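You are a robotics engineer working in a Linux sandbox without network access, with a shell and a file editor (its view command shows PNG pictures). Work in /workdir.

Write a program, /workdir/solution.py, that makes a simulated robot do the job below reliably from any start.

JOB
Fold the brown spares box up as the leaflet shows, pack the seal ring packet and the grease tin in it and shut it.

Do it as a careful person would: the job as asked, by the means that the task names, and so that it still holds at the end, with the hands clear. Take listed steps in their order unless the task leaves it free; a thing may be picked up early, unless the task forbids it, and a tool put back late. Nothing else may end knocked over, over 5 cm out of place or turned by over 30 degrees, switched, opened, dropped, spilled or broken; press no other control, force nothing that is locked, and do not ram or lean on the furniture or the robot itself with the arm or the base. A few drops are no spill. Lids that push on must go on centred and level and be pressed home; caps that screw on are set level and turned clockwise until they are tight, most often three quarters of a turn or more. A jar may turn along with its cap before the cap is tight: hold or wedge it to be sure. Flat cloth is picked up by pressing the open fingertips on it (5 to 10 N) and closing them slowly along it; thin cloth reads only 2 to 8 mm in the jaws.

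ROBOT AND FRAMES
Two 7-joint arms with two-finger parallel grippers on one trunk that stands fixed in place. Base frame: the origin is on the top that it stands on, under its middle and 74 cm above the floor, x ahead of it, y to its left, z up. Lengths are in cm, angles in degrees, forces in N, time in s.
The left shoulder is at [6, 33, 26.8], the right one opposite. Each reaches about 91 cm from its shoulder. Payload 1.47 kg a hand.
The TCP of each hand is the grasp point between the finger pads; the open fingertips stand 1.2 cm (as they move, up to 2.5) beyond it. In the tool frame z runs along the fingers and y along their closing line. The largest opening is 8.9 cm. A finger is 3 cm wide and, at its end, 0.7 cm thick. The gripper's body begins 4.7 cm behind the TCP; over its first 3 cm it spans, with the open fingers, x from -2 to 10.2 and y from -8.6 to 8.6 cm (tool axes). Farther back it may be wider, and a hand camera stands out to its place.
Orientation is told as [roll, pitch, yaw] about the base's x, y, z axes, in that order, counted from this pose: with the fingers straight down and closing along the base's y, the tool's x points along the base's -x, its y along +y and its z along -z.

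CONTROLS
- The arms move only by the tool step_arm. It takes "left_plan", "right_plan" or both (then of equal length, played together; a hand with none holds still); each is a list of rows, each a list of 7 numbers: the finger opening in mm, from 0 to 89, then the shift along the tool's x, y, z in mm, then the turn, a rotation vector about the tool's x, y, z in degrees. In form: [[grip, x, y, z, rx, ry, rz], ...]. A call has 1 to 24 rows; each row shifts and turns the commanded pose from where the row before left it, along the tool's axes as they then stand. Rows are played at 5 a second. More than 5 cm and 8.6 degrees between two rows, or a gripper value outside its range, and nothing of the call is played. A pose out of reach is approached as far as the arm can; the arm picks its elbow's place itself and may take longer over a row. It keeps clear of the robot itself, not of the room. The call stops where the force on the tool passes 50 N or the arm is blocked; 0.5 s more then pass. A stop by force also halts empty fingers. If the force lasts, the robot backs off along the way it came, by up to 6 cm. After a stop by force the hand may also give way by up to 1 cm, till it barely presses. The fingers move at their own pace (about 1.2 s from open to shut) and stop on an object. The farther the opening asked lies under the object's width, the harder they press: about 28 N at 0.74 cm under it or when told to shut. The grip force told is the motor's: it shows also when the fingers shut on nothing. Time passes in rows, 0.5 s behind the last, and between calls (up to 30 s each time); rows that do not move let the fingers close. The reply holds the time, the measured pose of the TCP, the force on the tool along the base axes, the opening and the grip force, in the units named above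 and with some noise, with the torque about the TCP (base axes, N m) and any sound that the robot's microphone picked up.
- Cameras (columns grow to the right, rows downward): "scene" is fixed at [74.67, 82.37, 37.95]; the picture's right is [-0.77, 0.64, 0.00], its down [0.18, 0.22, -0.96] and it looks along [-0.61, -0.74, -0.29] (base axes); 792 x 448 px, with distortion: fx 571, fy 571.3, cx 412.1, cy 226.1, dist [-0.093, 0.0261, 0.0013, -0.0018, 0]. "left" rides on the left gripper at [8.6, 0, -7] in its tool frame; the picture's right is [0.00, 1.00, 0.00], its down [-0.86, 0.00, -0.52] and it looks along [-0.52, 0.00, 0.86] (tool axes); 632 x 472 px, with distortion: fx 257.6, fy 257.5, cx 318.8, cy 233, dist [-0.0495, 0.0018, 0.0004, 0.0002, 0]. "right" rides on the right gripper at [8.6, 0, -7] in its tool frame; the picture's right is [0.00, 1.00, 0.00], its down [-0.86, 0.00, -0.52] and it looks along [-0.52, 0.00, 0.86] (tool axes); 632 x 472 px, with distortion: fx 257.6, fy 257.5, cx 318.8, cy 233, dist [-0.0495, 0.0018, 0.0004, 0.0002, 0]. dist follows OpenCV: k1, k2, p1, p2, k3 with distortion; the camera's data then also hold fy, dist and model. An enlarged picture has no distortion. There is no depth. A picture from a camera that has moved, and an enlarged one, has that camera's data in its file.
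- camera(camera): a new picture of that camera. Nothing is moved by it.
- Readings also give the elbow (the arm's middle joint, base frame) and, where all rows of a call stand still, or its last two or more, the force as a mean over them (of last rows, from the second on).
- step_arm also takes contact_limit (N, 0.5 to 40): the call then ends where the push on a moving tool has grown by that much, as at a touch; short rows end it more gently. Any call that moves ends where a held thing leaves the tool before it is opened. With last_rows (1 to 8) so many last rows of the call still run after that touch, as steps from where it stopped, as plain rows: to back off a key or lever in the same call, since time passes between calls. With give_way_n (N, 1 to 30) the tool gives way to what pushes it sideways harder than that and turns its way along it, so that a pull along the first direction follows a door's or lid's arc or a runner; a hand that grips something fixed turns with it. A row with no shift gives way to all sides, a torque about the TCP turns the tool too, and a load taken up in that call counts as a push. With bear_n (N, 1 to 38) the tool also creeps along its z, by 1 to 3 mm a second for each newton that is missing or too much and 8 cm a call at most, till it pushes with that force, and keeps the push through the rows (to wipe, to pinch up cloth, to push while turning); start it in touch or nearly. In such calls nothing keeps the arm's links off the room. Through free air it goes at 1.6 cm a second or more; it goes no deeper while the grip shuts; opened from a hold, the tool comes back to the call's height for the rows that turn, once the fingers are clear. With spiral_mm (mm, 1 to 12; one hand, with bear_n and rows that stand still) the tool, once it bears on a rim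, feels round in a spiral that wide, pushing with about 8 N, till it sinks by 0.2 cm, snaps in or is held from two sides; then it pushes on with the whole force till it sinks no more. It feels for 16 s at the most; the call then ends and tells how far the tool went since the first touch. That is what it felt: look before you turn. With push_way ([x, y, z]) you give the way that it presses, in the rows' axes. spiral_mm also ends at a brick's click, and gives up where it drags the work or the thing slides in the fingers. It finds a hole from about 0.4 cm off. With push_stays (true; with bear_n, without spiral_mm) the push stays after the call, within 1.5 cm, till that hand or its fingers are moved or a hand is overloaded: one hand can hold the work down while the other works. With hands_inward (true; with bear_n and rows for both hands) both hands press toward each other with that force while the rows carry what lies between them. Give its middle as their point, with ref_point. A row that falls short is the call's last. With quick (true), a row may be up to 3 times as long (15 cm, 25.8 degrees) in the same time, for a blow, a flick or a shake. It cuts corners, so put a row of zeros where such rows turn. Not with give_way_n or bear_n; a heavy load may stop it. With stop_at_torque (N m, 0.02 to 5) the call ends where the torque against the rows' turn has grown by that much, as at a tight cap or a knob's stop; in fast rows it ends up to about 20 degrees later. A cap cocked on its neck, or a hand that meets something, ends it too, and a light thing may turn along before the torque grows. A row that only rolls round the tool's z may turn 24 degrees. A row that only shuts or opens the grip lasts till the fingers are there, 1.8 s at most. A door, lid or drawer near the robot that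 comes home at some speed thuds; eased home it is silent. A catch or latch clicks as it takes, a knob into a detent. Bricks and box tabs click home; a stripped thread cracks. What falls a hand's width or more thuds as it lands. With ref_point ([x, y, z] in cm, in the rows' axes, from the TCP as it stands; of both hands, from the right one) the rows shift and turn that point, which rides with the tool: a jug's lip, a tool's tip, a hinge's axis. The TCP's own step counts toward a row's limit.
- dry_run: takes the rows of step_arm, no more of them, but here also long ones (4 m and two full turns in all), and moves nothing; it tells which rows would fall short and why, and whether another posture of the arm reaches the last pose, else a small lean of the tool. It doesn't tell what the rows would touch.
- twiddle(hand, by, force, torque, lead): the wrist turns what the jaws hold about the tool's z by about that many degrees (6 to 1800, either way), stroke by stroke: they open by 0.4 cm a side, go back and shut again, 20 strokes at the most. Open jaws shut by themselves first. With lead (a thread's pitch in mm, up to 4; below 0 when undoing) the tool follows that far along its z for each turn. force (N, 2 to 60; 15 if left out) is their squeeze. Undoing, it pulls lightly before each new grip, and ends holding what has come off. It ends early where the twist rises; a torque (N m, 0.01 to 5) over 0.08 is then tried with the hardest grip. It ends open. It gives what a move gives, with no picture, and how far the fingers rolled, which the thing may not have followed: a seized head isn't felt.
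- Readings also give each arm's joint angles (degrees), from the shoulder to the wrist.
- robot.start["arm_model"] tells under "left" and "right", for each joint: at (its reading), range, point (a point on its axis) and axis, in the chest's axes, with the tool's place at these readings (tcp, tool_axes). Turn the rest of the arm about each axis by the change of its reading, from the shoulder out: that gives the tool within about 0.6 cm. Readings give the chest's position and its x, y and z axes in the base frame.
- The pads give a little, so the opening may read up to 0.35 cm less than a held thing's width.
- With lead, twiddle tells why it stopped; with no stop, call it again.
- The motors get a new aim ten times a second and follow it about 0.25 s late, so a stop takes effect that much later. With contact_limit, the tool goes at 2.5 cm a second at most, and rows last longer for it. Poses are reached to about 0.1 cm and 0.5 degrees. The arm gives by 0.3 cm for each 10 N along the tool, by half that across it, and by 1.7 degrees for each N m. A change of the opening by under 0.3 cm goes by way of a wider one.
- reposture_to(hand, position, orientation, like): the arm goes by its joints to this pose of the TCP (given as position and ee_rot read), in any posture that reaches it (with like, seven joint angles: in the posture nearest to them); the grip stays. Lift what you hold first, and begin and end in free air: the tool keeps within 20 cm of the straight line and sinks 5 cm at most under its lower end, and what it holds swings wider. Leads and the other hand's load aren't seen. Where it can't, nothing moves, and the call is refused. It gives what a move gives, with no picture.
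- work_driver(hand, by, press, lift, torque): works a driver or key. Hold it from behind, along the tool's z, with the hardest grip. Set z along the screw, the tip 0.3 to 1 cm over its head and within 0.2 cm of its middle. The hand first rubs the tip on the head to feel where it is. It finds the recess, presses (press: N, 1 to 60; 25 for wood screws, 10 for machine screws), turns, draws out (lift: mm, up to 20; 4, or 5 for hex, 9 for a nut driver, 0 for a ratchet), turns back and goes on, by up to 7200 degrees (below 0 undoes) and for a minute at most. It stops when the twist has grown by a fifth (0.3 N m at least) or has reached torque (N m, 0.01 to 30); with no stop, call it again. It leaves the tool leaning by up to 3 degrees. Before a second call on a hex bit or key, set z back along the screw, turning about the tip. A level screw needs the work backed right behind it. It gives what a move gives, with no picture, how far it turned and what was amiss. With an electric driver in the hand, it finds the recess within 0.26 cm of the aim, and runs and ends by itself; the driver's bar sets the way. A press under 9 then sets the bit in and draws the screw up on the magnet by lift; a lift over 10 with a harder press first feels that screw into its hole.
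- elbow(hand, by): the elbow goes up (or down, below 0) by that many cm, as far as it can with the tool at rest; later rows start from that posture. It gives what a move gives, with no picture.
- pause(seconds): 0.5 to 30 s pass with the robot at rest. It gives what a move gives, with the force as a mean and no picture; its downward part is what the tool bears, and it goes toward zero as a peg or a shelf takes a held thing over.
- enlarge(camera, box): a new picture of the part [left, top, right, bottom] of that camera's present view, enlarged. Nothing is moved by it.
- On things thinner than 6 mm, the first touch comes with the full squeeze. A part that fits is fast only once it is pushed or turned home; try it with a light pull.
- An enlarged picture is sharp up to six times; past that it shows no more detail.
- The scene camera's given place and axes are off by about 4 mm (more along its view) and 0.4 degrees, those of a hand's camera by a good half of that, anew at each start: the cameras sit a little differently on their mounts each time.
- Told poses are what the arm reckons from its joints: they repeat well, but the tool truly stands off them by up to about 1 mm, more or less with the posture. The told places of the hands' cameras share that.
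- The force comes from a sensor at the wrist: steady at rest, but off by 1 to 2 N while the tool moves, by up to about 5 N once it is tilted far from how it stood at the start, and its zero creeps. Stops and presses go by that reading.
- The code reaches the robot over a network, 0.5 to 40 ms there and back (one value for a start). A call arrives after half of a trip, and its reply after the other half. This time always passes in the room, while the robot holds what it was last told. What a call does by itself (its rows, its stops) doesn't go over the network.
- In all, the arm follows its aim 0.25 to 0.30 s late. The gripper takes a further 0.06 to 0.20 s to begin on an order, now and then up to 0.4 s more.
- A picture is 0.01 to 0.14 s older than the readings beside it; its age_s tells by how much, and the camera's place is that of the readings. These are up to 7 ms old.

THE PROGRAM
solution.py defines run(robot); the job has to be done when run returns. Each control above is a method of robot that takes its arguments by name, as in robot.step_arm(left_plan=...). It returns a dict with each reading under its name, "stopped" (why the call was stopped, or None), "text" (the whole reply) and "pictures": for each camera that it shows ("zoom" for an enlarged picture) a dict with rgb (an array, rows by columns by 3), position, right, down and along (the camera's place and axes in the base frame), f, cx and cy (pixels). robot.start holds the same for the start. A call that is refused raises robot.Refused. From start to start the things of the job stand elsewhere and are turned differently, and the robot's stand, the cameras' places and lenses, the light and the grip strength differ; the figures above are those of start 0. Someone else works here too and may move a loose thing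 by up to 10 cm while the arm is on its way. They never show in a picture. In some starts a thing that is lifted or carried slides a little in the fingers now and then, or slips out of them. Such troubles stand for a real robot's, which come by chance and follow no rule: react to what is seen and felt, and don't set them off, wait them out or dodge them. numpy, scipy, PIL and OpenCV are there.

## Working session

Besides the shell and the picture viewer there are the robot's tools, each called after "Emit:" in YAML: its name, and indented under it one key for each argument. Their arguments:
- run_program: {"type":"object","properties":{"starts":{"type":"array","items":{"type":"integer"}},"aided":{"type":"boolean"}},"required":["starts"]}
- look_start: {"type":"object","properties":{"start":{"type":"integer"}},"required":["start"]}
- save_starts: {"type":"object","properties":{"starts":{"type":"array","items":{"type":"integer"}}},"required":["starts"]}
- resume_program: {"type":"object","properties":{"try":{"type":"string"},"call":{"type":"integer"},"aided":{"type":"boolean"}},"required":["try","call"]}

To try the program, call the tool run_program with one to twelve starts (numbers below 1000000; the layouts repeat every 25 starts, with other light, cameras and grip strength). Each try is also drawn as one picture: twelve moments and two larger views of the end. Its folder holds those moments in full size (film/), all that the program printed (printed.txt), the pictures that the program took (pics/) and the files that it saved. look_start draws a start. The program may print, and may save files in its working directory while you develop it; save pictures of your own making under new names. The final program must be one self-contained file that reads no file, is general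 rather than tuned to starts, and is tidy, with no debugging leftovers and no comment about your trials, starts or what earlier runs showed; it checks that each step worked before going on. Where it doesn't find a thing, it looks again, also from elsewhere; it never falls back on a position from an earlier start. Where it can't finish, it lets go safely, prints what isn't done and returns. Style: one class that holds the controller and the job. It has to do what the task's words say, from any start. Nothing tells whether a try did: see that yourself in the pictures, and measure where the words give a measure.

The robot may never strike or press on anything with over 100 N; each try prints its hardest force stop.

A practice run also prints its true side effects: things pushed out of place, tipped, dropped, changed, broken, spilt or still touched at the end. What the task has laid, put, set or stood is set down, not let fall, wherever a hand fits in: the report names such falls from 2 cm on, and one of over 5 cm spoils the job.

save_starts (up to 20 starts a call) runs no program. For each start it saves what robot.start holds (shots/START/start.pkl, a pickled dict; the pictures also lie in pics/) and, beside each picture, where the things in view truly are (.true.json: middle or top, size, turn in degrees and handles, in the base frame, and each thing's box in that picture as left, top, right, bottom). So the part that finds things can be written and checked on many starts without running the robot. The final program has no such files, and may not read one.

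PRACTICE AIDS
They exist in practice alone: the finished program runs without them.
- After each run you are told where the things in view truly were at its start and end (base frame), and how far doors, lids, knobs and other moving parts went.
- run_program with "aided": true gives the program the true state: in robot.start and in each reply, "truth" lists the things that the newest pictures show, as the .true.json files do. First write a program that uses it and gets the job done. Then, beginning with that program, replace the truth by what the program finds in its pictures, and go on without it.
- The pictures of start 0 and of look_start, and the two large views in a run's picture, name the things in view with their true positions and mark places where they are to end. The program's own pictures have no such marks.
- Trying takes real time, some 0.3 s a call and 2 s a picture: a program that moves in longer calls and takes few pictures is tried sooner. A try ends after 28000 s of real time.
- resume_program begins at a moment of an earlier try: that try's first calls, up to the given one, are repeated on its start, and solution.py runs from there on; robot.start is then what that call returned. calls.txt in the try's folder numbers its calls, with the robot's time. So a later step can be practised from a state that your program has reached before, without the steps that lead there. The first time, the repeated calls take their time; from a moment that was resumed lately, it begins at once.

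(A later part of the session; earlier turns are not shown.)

```bash
cd /workdir && cat src/a_geo* src/b_arm* src/c_mov*
```

```text
"""Folds the spares box from its flat blank, packs the packet and the tin in it and shuts it.

Lengths are in cm, angles in degrees, forces in N and finger openings in mm. All handwork is written in the box frame:
its origin is the middle of the box's base, u runs across it away from the robot and v toward the lid.
"""
import re
from collections import Counter, namedtuple
from contextlib import suppress
from functools import partial
from itertools import chain, product
from types import SimpleNamespace

import cv2
import numpy as np
from scipy import ndimage
from scipy.spatial.transform import Rotation

Pose = namedtuple('Pose', 'p R g')                          # TCP, tool axes, finger opening
Panel = namedtuple('Panel', 'parent out hinge outline')     # the crease lies `hinge` from the origin along `out`
Way = namedtuple('Way', 'style path key', defaults=[None])  # one way to play a role; only equal keys go together
Part = namedtuple('Part', 'hand style path key posture room cost balls')  # a way as one arm would go it
Step = namedtuple('Step', 'label done action creases item', defaults=[(), None])

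HANDS = ('left', 'right')
OTHER = {'left': 'right', 'right': 'left'}
X, Y, Z = np.eye(3)
DOWN = np.diag([-1., 1., -1.])

# Balls that cover the right arm at zero readings, from its foot: (link, x, y, z, radius). The left is its mirror image.
LINK_BALLS = np.array([
    (0, 0, 0, 5, 5), (0, 0, 0, 10, 4.8), (0, 0, 0, 15, 4.8), (0, 0, 0, 21, 4.8), (0, 0, 0, 26.8, 6.8), (0, 0, 5, 26.8, 5),
    (1, 0, 10.5, 26.8, 5.3), (1, 0, 10.5, 33, 4.8), (1, 0, 10, 39, 5), (1, 0, 5, 39, 4.5), (1, 0, 0, 39.5, 5),
    (1, 0, 0, 46, 4.5), (2, 0, 0, 51, 6.5), (2, 5.25, 0, 56, 7), (2, 5.25, -4.5, 56, 6.6), (3, 5.25, -9, 56, 7),
    (3, 1.5, -9, 60.5, 6.6), (3, -2.5, -8.5, 65, 6.8), (3, -2.5, -4, 65, 6.3), (3, -2.5, 0, 66, 6.6),
    (3, -2.5, 0, 72, 6.2), (4, -2.5, -1, 77, 4), (4, -2.5, -6, 83, 3.3), (4, -2.5, -6, 90.4, 4),
    (5, -2.5, 2, 90.4, 4.5), (5, -6, 3, 90.4, 4.2), (5, -10.1, 0, 89, 4.8), (5, -10.1, 0, 95, 4.3),
    (5, -10.1, 0, 100, 4.3)])
# Balls that cover a hand, in its tool frame: (x, y, z, radius, share of the opening that adds to y).
HAND_BALLS = np.array([
    (0, 2.2, -10, 3.6, 0), (0, -2.2, -10, 3.6, 0), (-3.8, 0, -10, 2.8, 0), (9.2, 0, -8, 2.9, 0), (6.5, 0, -12, 2, 0),
    (0, 3.3, -5.5, 2, .4), (0, -3.3, -5.5, 2, -.4), (0, .3, -2, 1.5, .5), (0, -.3, -2, 1.5, -.5),
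    (0, 0, .3, 1.2, .5), (0, 0, .3, 1.2, -.5)])
LINKS, RADII = LINK_BALLS[:, 0].astype(int), np.r_[LINK_BALLS[:, 4], HAND_BALLS[:, 3]]
BERTHS = RADII + np.pad((3.6, 3.3, 3, 2.2), (0, len(RADII) - 4))  # the arms give their columns a wide berth
COLUMN, MOVING, UPPER_ARM, WRIST, HAND = slice(5), slice(5, None), slice(12), slice(22, 29), slice(29, None)
# The pole between the arms: (x, y, z, radius).
POLE_BALLS = np.array([(0, 0, 2, 4.9), (5.3, 0, 10, 3), (1.5, 0, 9, 3.5), (-3, 0, 10, 3), (-7, 0, 10, 3.5)]
                      + [(.2 - .268 * z, 0, 11.4 + z, 2.4) for z in range(3, 75, 3)])
FLANGE, ROOM_BEHIND, ELBOW_RESERVE = 6.3, 27, np.array([0, 0, 0, 8, 0, 0, 0])
AMPLE, ENOUGH = 3., 1.  # room around the arms

# Maps of the table: cell size, the place of the first cell, and the place of every cell.
CELL, CORNER = .5, np.array([-40., -80.])
GRID = CORNER + CELL * np.stack(np.mgrid[:220, :320], -1)
LEVELS = np.arange(48, dtype='f')


def band(v0, v1, half0, half1):
    return np.array([(-half0, v0), (half0, v0), (half1, v1), (-half1, v1)], float)


def ring(radius, count):
    angles = np.linspace(0, 2 * np.pi, count, endpoint=False)
    return radius * np.c_[np.cos(angles), np.sin(angles)]


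def blank_panels():
    """The panels of the flat blank, each after its parent. The base and the back wall seesaw on the table."""
    ear = np.array([(9.43, 9.3), (14.2, 9.3), (14.2, 13.35), (13.2, 15.3), (9.43, 15.3)])
    wall = np.array([(9.15, -9.4), (14.36, -9.4), (14.36, 9.4), (9.15, 9.4)])
    wing = np.array([(8.65, 15.65), (10.65, 16.5), (11.85, 18), (13.1, 20.9), (13.1, 30.8), (8.65, 32.55)])
    panels = {'base': Panel(None, -Y, -9.65, band(-9.65, 9.65, 9.15, 9.15)),
              'front wall': Panel('base', -Y, 9.65, band(-9.65, -14.95, 9.28, 9.28)),
              'wall top': Panel('front wall', -Y, 14.95, band(-14.95, -15.65, 9.28, 8.85)),
              'inner wall': Panel('wall top', -Y, 15.65, band(-15.65, -20.8, 8.85, 8.53)),
              'back wall': Panel(None, Y, 9.65, band(9.65, 15, 9.1, 9.1)),
              'lid': Panel('back wall', Y, 15, band(15, 33.3, 8.68, 8.68)),
              'flap': Panel('lid', Y, 33.3, band(33.3, 37.7, 8.1, 6.95))}
    for side, s in (('far', 1), ('near', -1)):
        panels[f'{side} side'] = Panel('base', s * X, 9.15, wall * (s, 1))
        panels[f'{side} front ear'] = Panel(f'{side} side', -Y, 9.3, ear * (s, -1))
        panels[f'{side} back ear'] = Panel(f'{side} side', Y, 9.3, ear * (s, 1))
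        panels[f'{side} wing'] = Panel('lid', s * X, 8.65, wing * (s, 1))
    return panels


def points_on(outline):
    """The corners of an outline and points 1 cm apart within it."""
    low, high = outline.min(0), outline.max(0)
    inner = [p for p in product(*map(np.arange, low + .1, high)) if cv2.pointPolygonTest(outline.astype('f'), p, 0) > 0]
    return np.r_[outline, inner]


PANELS = blank_panels()
WIDTH = {name: (panel.outline @ panel.out[:2]).max() - panel.hinge for name, panel in PANELS.items()}
SAMPLES = {name: points_on(panel.outline) for name, panel in PANELS.items()}
SIDES, WINGS = ('far side', 'near side'), ('far wing', 'near wing')
FRONT_EARS, BACK_EARS = ('near front ear', 'far front ear'), ('far back ear', 'near back ear')
FRONT, SEESAW = ('front wall', 'wall top', 'inner wall'), ('base', 'back wall')
BACK_CREASE = np.array([0, 9.65, .15])
CARD, RIM = .3, 5.5
SET_SHARE = .58  # of a bend, this much stays when the card springs back
ITEMS = {'seal ring packet': band(-2.6, 2.6, 4.25, 4.25), 'grease tin': ring(2.55, 16)}
ITEM_HEIGHT, ITEM_WIDTH = 1.8, 51
LEAFLET, LEAFLET_SLOPE = band(0, 20, 21, 21), 1.33


def cos(degrees):
    return np.cos(np.radians(degrees))


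def sin(degrees):
    return np.sin(np.radians(degrees))


def heading(vector):
    return np.degrees(np.arctan2(vector[1], vector[0]))


def length(vectors):
    return np.linalg.norm(vectors, axis=-1)


def turn(axis, degrees):
    return cv2.Rodrigues(np.radians(degrees) * np.asarray(axis, float))[0]


def at_height(points, z):
    return np.concatenate([points, np.broadcast_to(z, points.shape[:-1])[..., None]], -1)


def slab(outline, height):
    return np.r_[at_height(outline, 0), at_height(outline, height)]


def placed(points, place):
    """Plane points as they lie at a place (x, y, turn), or at each of many places."""
    x, y, angle = np.asarray(place, float).T[..., None]
    u, v = points.T[:2]
    return np.stack([x + u * cos(angle) - v * sin(angle), y + u * sin(angle) + v * cos(angle)], -1)


def panel_frames(angles):
    """For each panel, the turn and shift from the flat blank to the folded box."""
    frames = {None: (np.eye(3), np.zeros(3))}
    for name, panel in PANELS.items():
        (R, t), crease = frames[panel.parent], panel.out * panel.hinge + Z * CARD / 2
        fold = turn((panel.out[1], -panel.out[0], 0), angles[name])
        frames[name] = R @ fold, t + R @ (crease - fold @ crease)
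    return frames


def tip_length(opening):
    """How far the fingertips stand beyond the TCP."""
    return np.sqrt(30.25 - (opening / 20 - .8935) ** 2) - 3.004


def tool(tips, yaw, lean=(0, 0), opening=0, leading=0 * X):
    """The pose with the fingertips at `tips`, the camera toward `yaw` and the wrist leaning toward +u and +v.

    With `leading`, `tips` is the narrow side of the fingertips that faces that way, not their middle."""
    R = turn((-lean[1], lean[0], 0), 1) @ turn(Z, yaw + 180) @ DOWN
    return Pose(tips - R @ (1.5 * np.sign(R[:, 0] @ leading), 0, tip_length(opening)), R, opening)


def standing(pose):
    """The pose raised so that the lowest corner of the fingertips is where their middle was."""
    return shifted(pose, Z * (1.5 * abs(pose.R[2, 0]) + .65 * abs(pose.R[2, 1])))


def shifted(pose, by):
    return pose._replace(p=pose.p + by)


def pusher(name, style, r, z, inward=0):
    """Shut fingers whose narrow side faces a panel's crease from `r` outside it; style: (place along it, yaw, lean)."""
    (along, yaw, lean), out = style, PANELS[name].out
    across = abs(np.cross(out, Z))
    tips = out * (PANELS[name].hinge + r) + across * along + Z * z
    return tool(tips, heading(out) + yaw, across * lean - out * inward, leading=-out)


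def pusher_styles(name):
    places = (26, 28.5, 23.5) if name in WINGS else (0, 4, -4, 7.5, -7.5)
    return [(along, yaw, lean) for lean in (0, 15, -15) for along in places for yaw in (0, 180)]


def bending(name, style, radius, angle):
    """The poses in which a corner of the fingertips bends an upright panel on to `angle`."""
    return [pusher(name, style, radius * cos(a) - .15 * sin(a), radius * sin(a) + .15) for a in np.linspace(90, angle, 7)]


def between(a, b, count):
    twist = Rotation.from_matrix(a.R.T @ b.R).as_rotvec(degrees=True)
    return [Pose(a.p + (b.p - a.p) * k, a.R @ turn(twist, k), b.g) for k in np.arange(1, count + 1) / count]


def rows_needed(a, b, shift, degrees):
    angle = np.degrees(np.arccos(np.clip(((a.R * b.R).sum() - 1) / 2, -1, 1)))
    return int(np.ceil(max(1, length(b.p - a.p) / shift, angle / degrees)))


def hand_balls(opening):
    return HAND_BALLS[:, :3] + np.multiply.outer(opening, HAND_BALLS[:, 4] / 10)[..., None] * Y


def gap(a, radii_a, b, radii_b):
    """The least distance between two sets of balls."""
    square = (a * a).sum(-1)[..., :, None] + (b * b).sum(-1)[..., None, :] - 2 * a @ np.swapaxes(b, -1, -2)
    return (np.sqrt(np.maximum(square, 0)) - radii_a[:, None] - radii_b).min((-1, -2))


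def cells(points):
    index = np.clip(np.round((points[..., :2] - CORNER) / CELL).astype(int), 0, np.array(GRID.shape[:2]) - 1)
    return index[..., 0], index[..., 1]


def drawn(shape, outlines):
    """A mask of the convex hulls of outlines, which are given as (column, row)."""
    mask = np.zeros(shape, np.uint8)
    for outline in outlines:
        cv2.fillConvexPoly(mask, cv2.convexHull(np.round(outline * 16).astype(np.int32, order='C')), 1, shift=4)
    return mask


def covered(outlines):
    """The map cells under outlines."""
    return drawn(GRID.shape[:2], [((outline[:, :2] - CORNER) / CELL)[:, ::-1] for outline in outlines]) > 0


def distance_to(occupied):
    return ndimage.distance_transform_edt(~occupied) * CELL


def white_of(log):
    """A hand camera's colour cast, from its gripper's white body and the blue table, in a picture's logarithm."""
    white = np.median(log[-6:, 250:380], axis=(0, 1))
    red, green, blue = cv2.split(log - white)
    table = (red - blue)[(abs(red - blue + .35) < .18) & (green > -1.2)]
    return white + (X - Z) * (.35 * (np.median(table) + .33) if table.size > .05 * red.size else 0)


def project(view, points):
    local = (points - view.position) @ view.axes.T - view.mount
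    return local[..., :2] / np.maximum(local[..., 2:], 1) * view.focus + view.centre


def silhouette(view, solids):
    return drawn(view.seen.shape, [project(view, solid) for solid in solids])


def from_above(views, kind, z):
    """A map of where `kind` is (above 0) and is not (below 0) seen at the height z."""
    maps = [cv2.remap(view.evidence[kind], project(view, at_height(GRID, z)).astype('f'), None, cv2.INTER_LINEAR)
            for view in views]
    return np.clip(sum(maps), -1, 1)


def support(views, kind, solids):
    """How many more pixels speak for than against `kind` being where the solids are."""
    masks = [silhouette(view, solids) for view in views]
    return sum(cv2.mean(view.evidence[kind], mask)[0] * cv2.countNonZero(mask) for view, mask in zip(views, masks))


def best_match(evidence, outlines, surround, turns):
    """The share of agreeing cells, and the place, where a map best shows the outlines with nothing in their surround."""
    half, best = int(length(np.concatenate(outlines + surround)).max() / CELL) + 1, (-1, None)
    for angle in turns:
        inner, outer = (drawn((2 * half + 1,) * 2, [placed(o, (0, 0, angle))[:, ::-1] / CELL + half for o in shapes])
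                        for shapes in (outlines, outlines + surround))
        score = cv2.filter2D(evidence.astype('f'), -1, (2. * inner - outer) / outer.sum(), borderType=cv2.BORDER_CONSTANT)
        if score.max() > best[0]:
            best = score.max(), np.r_[GRID.reshape(-1, 2)[score.argmax()], angle]
    return best


def climb(score, values, steps, halvings):
    """Raises score(values) by ever smaller steps along one value at a time."""
    best = score(values)
    for scale in .5 ** np.arange(halvings + 1):
        before = None
        while before != best:
            before = best
            for step, sign in product(np.diag(steps), (scale, -scale)):
                while (tried := score(values + step * sign)) > best:
                    best, values = tried, values + step * sign
    return values



def distance_field(height):
    """For each level and map cell, the distance to what stands on a map of heights."""
    flat = np.array([cv2.distanceTransform((height <= z).astype('u1'), cv2.DIST_L2, 0) for z in LEVELS])
    flat = np.minimum(flat * CELL, 99) ** 2
    return np.sqrt([(flat[:k + 1] + LEVELS[k::-1, None, None] ** 2).min(0) for k in range(len(LEVELS))])


def free_around(field, points):
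    return field[(np.clip(np.round(points[..., 2]).astype(int), 0, len(LEVELS) - 1), *cells(points))]


def arm_model(start, hand):
    """An arm's joints in the base frame, and its balls as they lie at the model's readings."""
    model = {key: np.array(value) for key, value in start['arm_model'][hand].items()}
    chest, axes = np.array(start['chest position']), np.array(start['chest axes'])
    arm = SimpleNamespace(at=model['at'], limits=model['range'].T, point=model['point'] @ axes + chest,
                          axis=model['axis'] @ axes / length(model['axis'])[:, None],
                          tcp=model['tcp'] @ axes + chest, R=(model['tool_axes'] @ axes).T)
    arm.foot = arm.point[0, :2]
    R, t = link_frames(arm, np.zeros((1, 7)))
    centres = LINK_BALLS[:, 1:4] * (1, -np.sign(arm.foot[1]), 1) + np.r_[arm.foot, 0]
    arm.balls = np.einsum('bji,bj->bi', R[0, LINKS], centres - t[0, LINKS])
    return arm


def link_frames(arm, postures):
    """For each posture and link, its turn and shift from the model's readings."""
    angles, skew = (postures - arm.at)[..., None, None], np.cross(np.eye(3), arm.axis[:, None])
    R = np.eye(3) + sin(angles) * skew + (1 - cos(angles)) * (skew @ skew)
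    t = arm.point - np.einsum('njab,jb->nja', R, arm.point)
    for j in range(1, 7):
        t[:, j] = t[:, j - 1] + np.einsum('nab,nb->na', R[:, j - 1], t[:, j])
        R[:, j] = R[:, j - 1] @ R[:, j]
    return R, t


def tool_of(arm, frames):
    R, t = frames
    return R[:, 6] @ arm.tcp + t[:, 6], R[:, 6] @ arm.R


def solve(arm, p, R, postures, rounds):
    """The postures nearest to the given ones that bring the tool to p and R, and by how much they miss."""
    for left in range(rounds, -1, -1):
        frames = link_frames(arm, postures)
        tcp, axes = tool_of(arm, frames)
        twist = np.cross(axes, R, axis=-2).sum(-1) / 2
        angle = np.arctan2(length(twist), ((axes * R).sum((1, 2)) - 1) / 2)
        error = np.c_[(p - tcp) / 30, twist * (angle / (length(twist) + 1e-9))[:, None]]
        if not left:
            return postures, length(error)
        points, pivots = (np.einsum('njab,jb->nja', frames[0], vectors) for vectors in (arm.point, arm.axis))
        rates = np.concatenate([np.cross(pivots, tcp[:, None] - points - frames[1]) / 30, pivots], 2)
        step = rates @ np.linalg.solve(rates.transpose(0, 2, 1) @ rates + 1e-4 * np.eye(6), error[..., None])
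        step = np.degrees(step[..., 0])
        postures = np.clip(postures + step / np.maximum(1, abs(step).max(1, keepdims=True) / 25), *arm.limits)


def arm_balls(arm, postures, opening):
    R, t = link_frames(arm, postures)
    tcp, axes = tool_of(arm, (R, t))
    return np.concatenate([np.einsum('nkab,kb->nka', R[:, LINKS], arm.balls) + t[:, LINKS],
                           hand_balls(opening) @ axes.transpose(0, 2, 1) + tcp[:, None]], 1)


def clearance(arm, postures, opening, field, others):
    """Each posture's room: to other balls, to itself (twice), in a field, over the table, behind, to the joints' ends."""
    balls = arm_balls(arm, postures, opening)
    moving, radii, upper = balls[:, MOVING], RADII[MOVING], (balls[:, UPPER_ARM], BERTHS[UPPER_ARM])
    slack = np.minimum(postures - arm.limits[0], arm.limits[1] - ELBOW_RESERVE - postures)
    return np.c_[gap(moving, radii, others[:, :3], others[:, 3]),
                 gap(balls[:, WRIST], RADII[WRIST], *upper) - 2,
                 gap(balls[:, HAND], RADII[HAND], *upper),
                 (free_around(field, moving) - radii).min(1),
                 (moving[..., 2] - radii)[:, :-4].min(1) + 1,
                 (moving[..., 0] - radii).min(1) + ROOM_BEHIND,
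                 slack.min(1) / 4 - .5]


def distinct(groups, postures, merit, most):
    """The indices of the best few postures of each group that differ clearly from one another."""
    chosen = []
    for group in np.unique(groups):
        left = np.flatnonzero(groups == group)
        for _ in range(most):
            if len(left):
                chosen.append(left[merit[left].argmax()])
                left = left[abs(postures[left] - postures[chosen[-1]]).max(1) > 18]
    return np.array(chosen, int)


class BoxPacker:
    """The controller and the job."""

    def __init__(self, robot):
        self.robot, self.reading = robot, robot.start
        self.random = np.random.default_rng(0)
        self.arm = {hand: arm_model(robot.start, hand) for hand in HANDS}
        self.aim = {hand: self.measured(hand) for hand in HANDS}
        self.zero = {hand: np.zeros(3) for hand in HANDS}   # the force read in free air
        self.mount = {hand: np.zeros(3) for hand in HANDS}  # how far a camera sits off its told place
        self.white = {}                                     # each camera's colour cast
        self.place, self.mirror = np.zeros(3), 1            # of the box: x, y, turn; -1 if the lid lies to the right
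        self.angle = dict.fromkeys(PANELS, 0.)
        self.creased = set()                                # the panels whose creases have been set
        self.squared = self.locked = self.carrying = False
        self.clicks = 0
        self.items, self.packed = dict.fromkeys(ITEMS), set()
        self.leaflet = None
        self.table = np.ones(GRID.shape[:2], bool)
        self.unknown = self.table.copy()                    # where something tall may stand
        self.room = self.airspace = None
        self.tried = []                                     # where the hands have begun the present step so far

    # ---- Frames and readings ----

    def frame(self, place):
        return turn(Z, place[2]) * (self.mirror, 1, 1), np.r_[place[:2], 0]

    def world(self, pose):
        axes, origin = self.frame(self.place)
        return Pose(axes @ pose.p + origin, axes @ pose.R * (1, self.mirror, 1), pose.g)

    def local(self, pose):
        axes, origin = self.frame(self.place)
        return Pose((pose.p - origin) @ axes, axes.T @ pose.R * (1, self.mirror, 1), pose.g)

    def measured(self, hand):
        R = Rotation.from_euler('xyz', self.reading[f'{hand}_ee_rot'], degrees=True).as_matrix() @ DOWN
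        return Pose(np.array(self.reading[f'{hand}_position']), R, np.clip(10 * self.reading[f'{hand}_opening'], 0, 89))

    def here(self, hand):
        return self.local(self.aim[hand])

    def force(self, hand):
        return (self.reading[f'{hand}_contact_force'] - self.zero[hand]) @ self.frame(self.place)[0]

    def posture(self, hand):
        return np.array([self.reading[f'{hand}_joint angles']])

    def body(self, hand, posture=None, radii=BERTHS):
        """An arm's balls: (x, y, z, radius)."""
        posture = self.posture(hand) if posture is None else posture
        return np.c_[arm_balls(self.arm[hand], posture, self.aim[hand].g)[0], radii]

    def take_bearings(self):
        """Counts further moves from where the hands really are."""
        self.aim = {hand: self.measured(hand)._replace(g=self.aim[hand].g) for hand in HANDS}

    # ---- Moving ----

    def play(self, rows, **options):
        """Plays up to 24 rows of poses in the base frame. Returns why the call was stopped, or None."""
        plans = {f'{hand}_plan': [] for hand in rows[0]}
        for row in rows:
            for hand, pose in row.items():
                before, self.aim[hand] = self.aim[hand], pose
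                twist = Rotation.from_matrix(before.R.T @ pose.R).as_rotvec(degrees=True)
                plans[f'{hand}_plan'].append(np.r_[pose.g, 10 * (pose.p - before.p) @ before.R, twist].tolist())
        self.reading = self.robot.step_arm(**plans, **options)
        self.clicks += sum(line.count('click') for line in self.reading['text'].splitlines() if 'heard' in line)
        if self.reading['stopped']:
            self.take_bearings()
        return self.reading['stopped']

    def move(self, paths, pace=4.5, **options):
        """Moves the hands in step through their poses, `pace` cm a row. Returns whether a touch ended the move."""
        rows = [self.aim]
        for k in range(max(map(len, paths.values()))):
            legs = {hand: (rows[-1][hand], self.world(path[min(k, len(path) - 1)])) for hand, path in paths.items()}
            count = max(rows_needed(*leg, pace, 8) for leg in legs.values())
            rows += [dict(zip(legs, poses)) for poses in zip(*(between(*leg, count) for leg in legs.values()))]
        for first in range(1, len(rows), 24):
            stop = self.play(rows[first:first + 24], **options)
            if stop and 'held thing' in stop and not self.carrying:
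                rest = rows[min(first + int(re.search(r'\d+', stop)[0]), len(rows) - 1):]
                return self.move({hand: [self.local(row[hand]) for row in rest] for hand in paths}, pace, **options)
            if stop and 'contact_limit' in options and 'held thing' not in stop:
                return True
            if stop:
                raise RuntimeError(stop)
            if any(length(self.measured(hand).p - self.aim[hand].p) > 1 + length(self.force(hand)) / 10 for hand in paths):
                raise RuntimeError('an arm fell short')
        return False

    def grip(self, hand, opening):
        """Opens or shuts the fingers and returns the opening that they reach."""
        self.move({hand: [self.here(hand)._replace(g=opening)]})
        return self.measured(hand).g

    def wait(self, seconds):
        self.reading = self.robot.pause(seconds=seconds)

    def descend(self, parts, step):
        """Feels the way down to just above the first poses. Returns whether it was clear; if not, it looks again."""
        self.take_bearings()
        touched = self.move({part.hand: [shifted(part.path[0], Z * .6)] for part in parts}, contact_limit=6)
        self.take_bearings()
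        self.zero = {hand: np.array(self.reading[f'{hand}_contact_force']) for hand in HANDS}
        if touched:
            self.inspect(step.creases)
        return not touched

    def nudge(self, ways, newtons, stiffness, most):
        """Steps hands along their ways till they push with this force, or have gone `most`. Returns how far they went."""
        went = 0
        for _ in range(6):
            missing = newtons + np.mean([self.force(hand) @ way for hand, way in ways.items()])
            if abs(missing) < 1 or went >= most:
                break
            step = min(missing / stiffness, most - went)
            self.move({hand: [shifted(self.here(hand), way * step)] for hand, way in ways.items()}, .3)
            went += step
        return went

    def press(self, hand, pose, newtons):
        """Sets the fingertips down at a pose and presses straight down there."""
        self.move({hand: [shifted(pose, Z * -.1)]}, .3)
        for _ in range(5):
            excess = self.force(hand) - Z * newtons
            if abs(excess).max() < 1.8:
                break
            if self.here(hand).p[2] < pose.p[2] - 1.2:
                raise RuntimeError('there is nothing firm under the fingers')
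            self.move({hand: [shifted(self.here(hand), excess * (.02, .02, .025))]}, .3)

    def retreat(self):
        """Lets go of what is pinched and lifts the hands into free air, as far as they will go."""
        self.carrying = False
        self.map_room()
        for _ in range(2):
            self.take_bearings()
            with suppress(RuntimeError, self.robot.Refused):
                for hand in HANDS:
                    if self.measured(hand).g > self.aim[hand].g + 1.5:
                        self.grip(hand, min(89, self.measured(hand).g + 22))
                tops = {hand: self.local(self.hover(self.aim[hand])) for hand in HANDS}
                if any(tops[hand].p[2] > self.aim[hand].p[2] + .5 for hand in HANDS):
                    self.move({hand: [tops[hand]] for hand in HANDS}, 2)
                return
```

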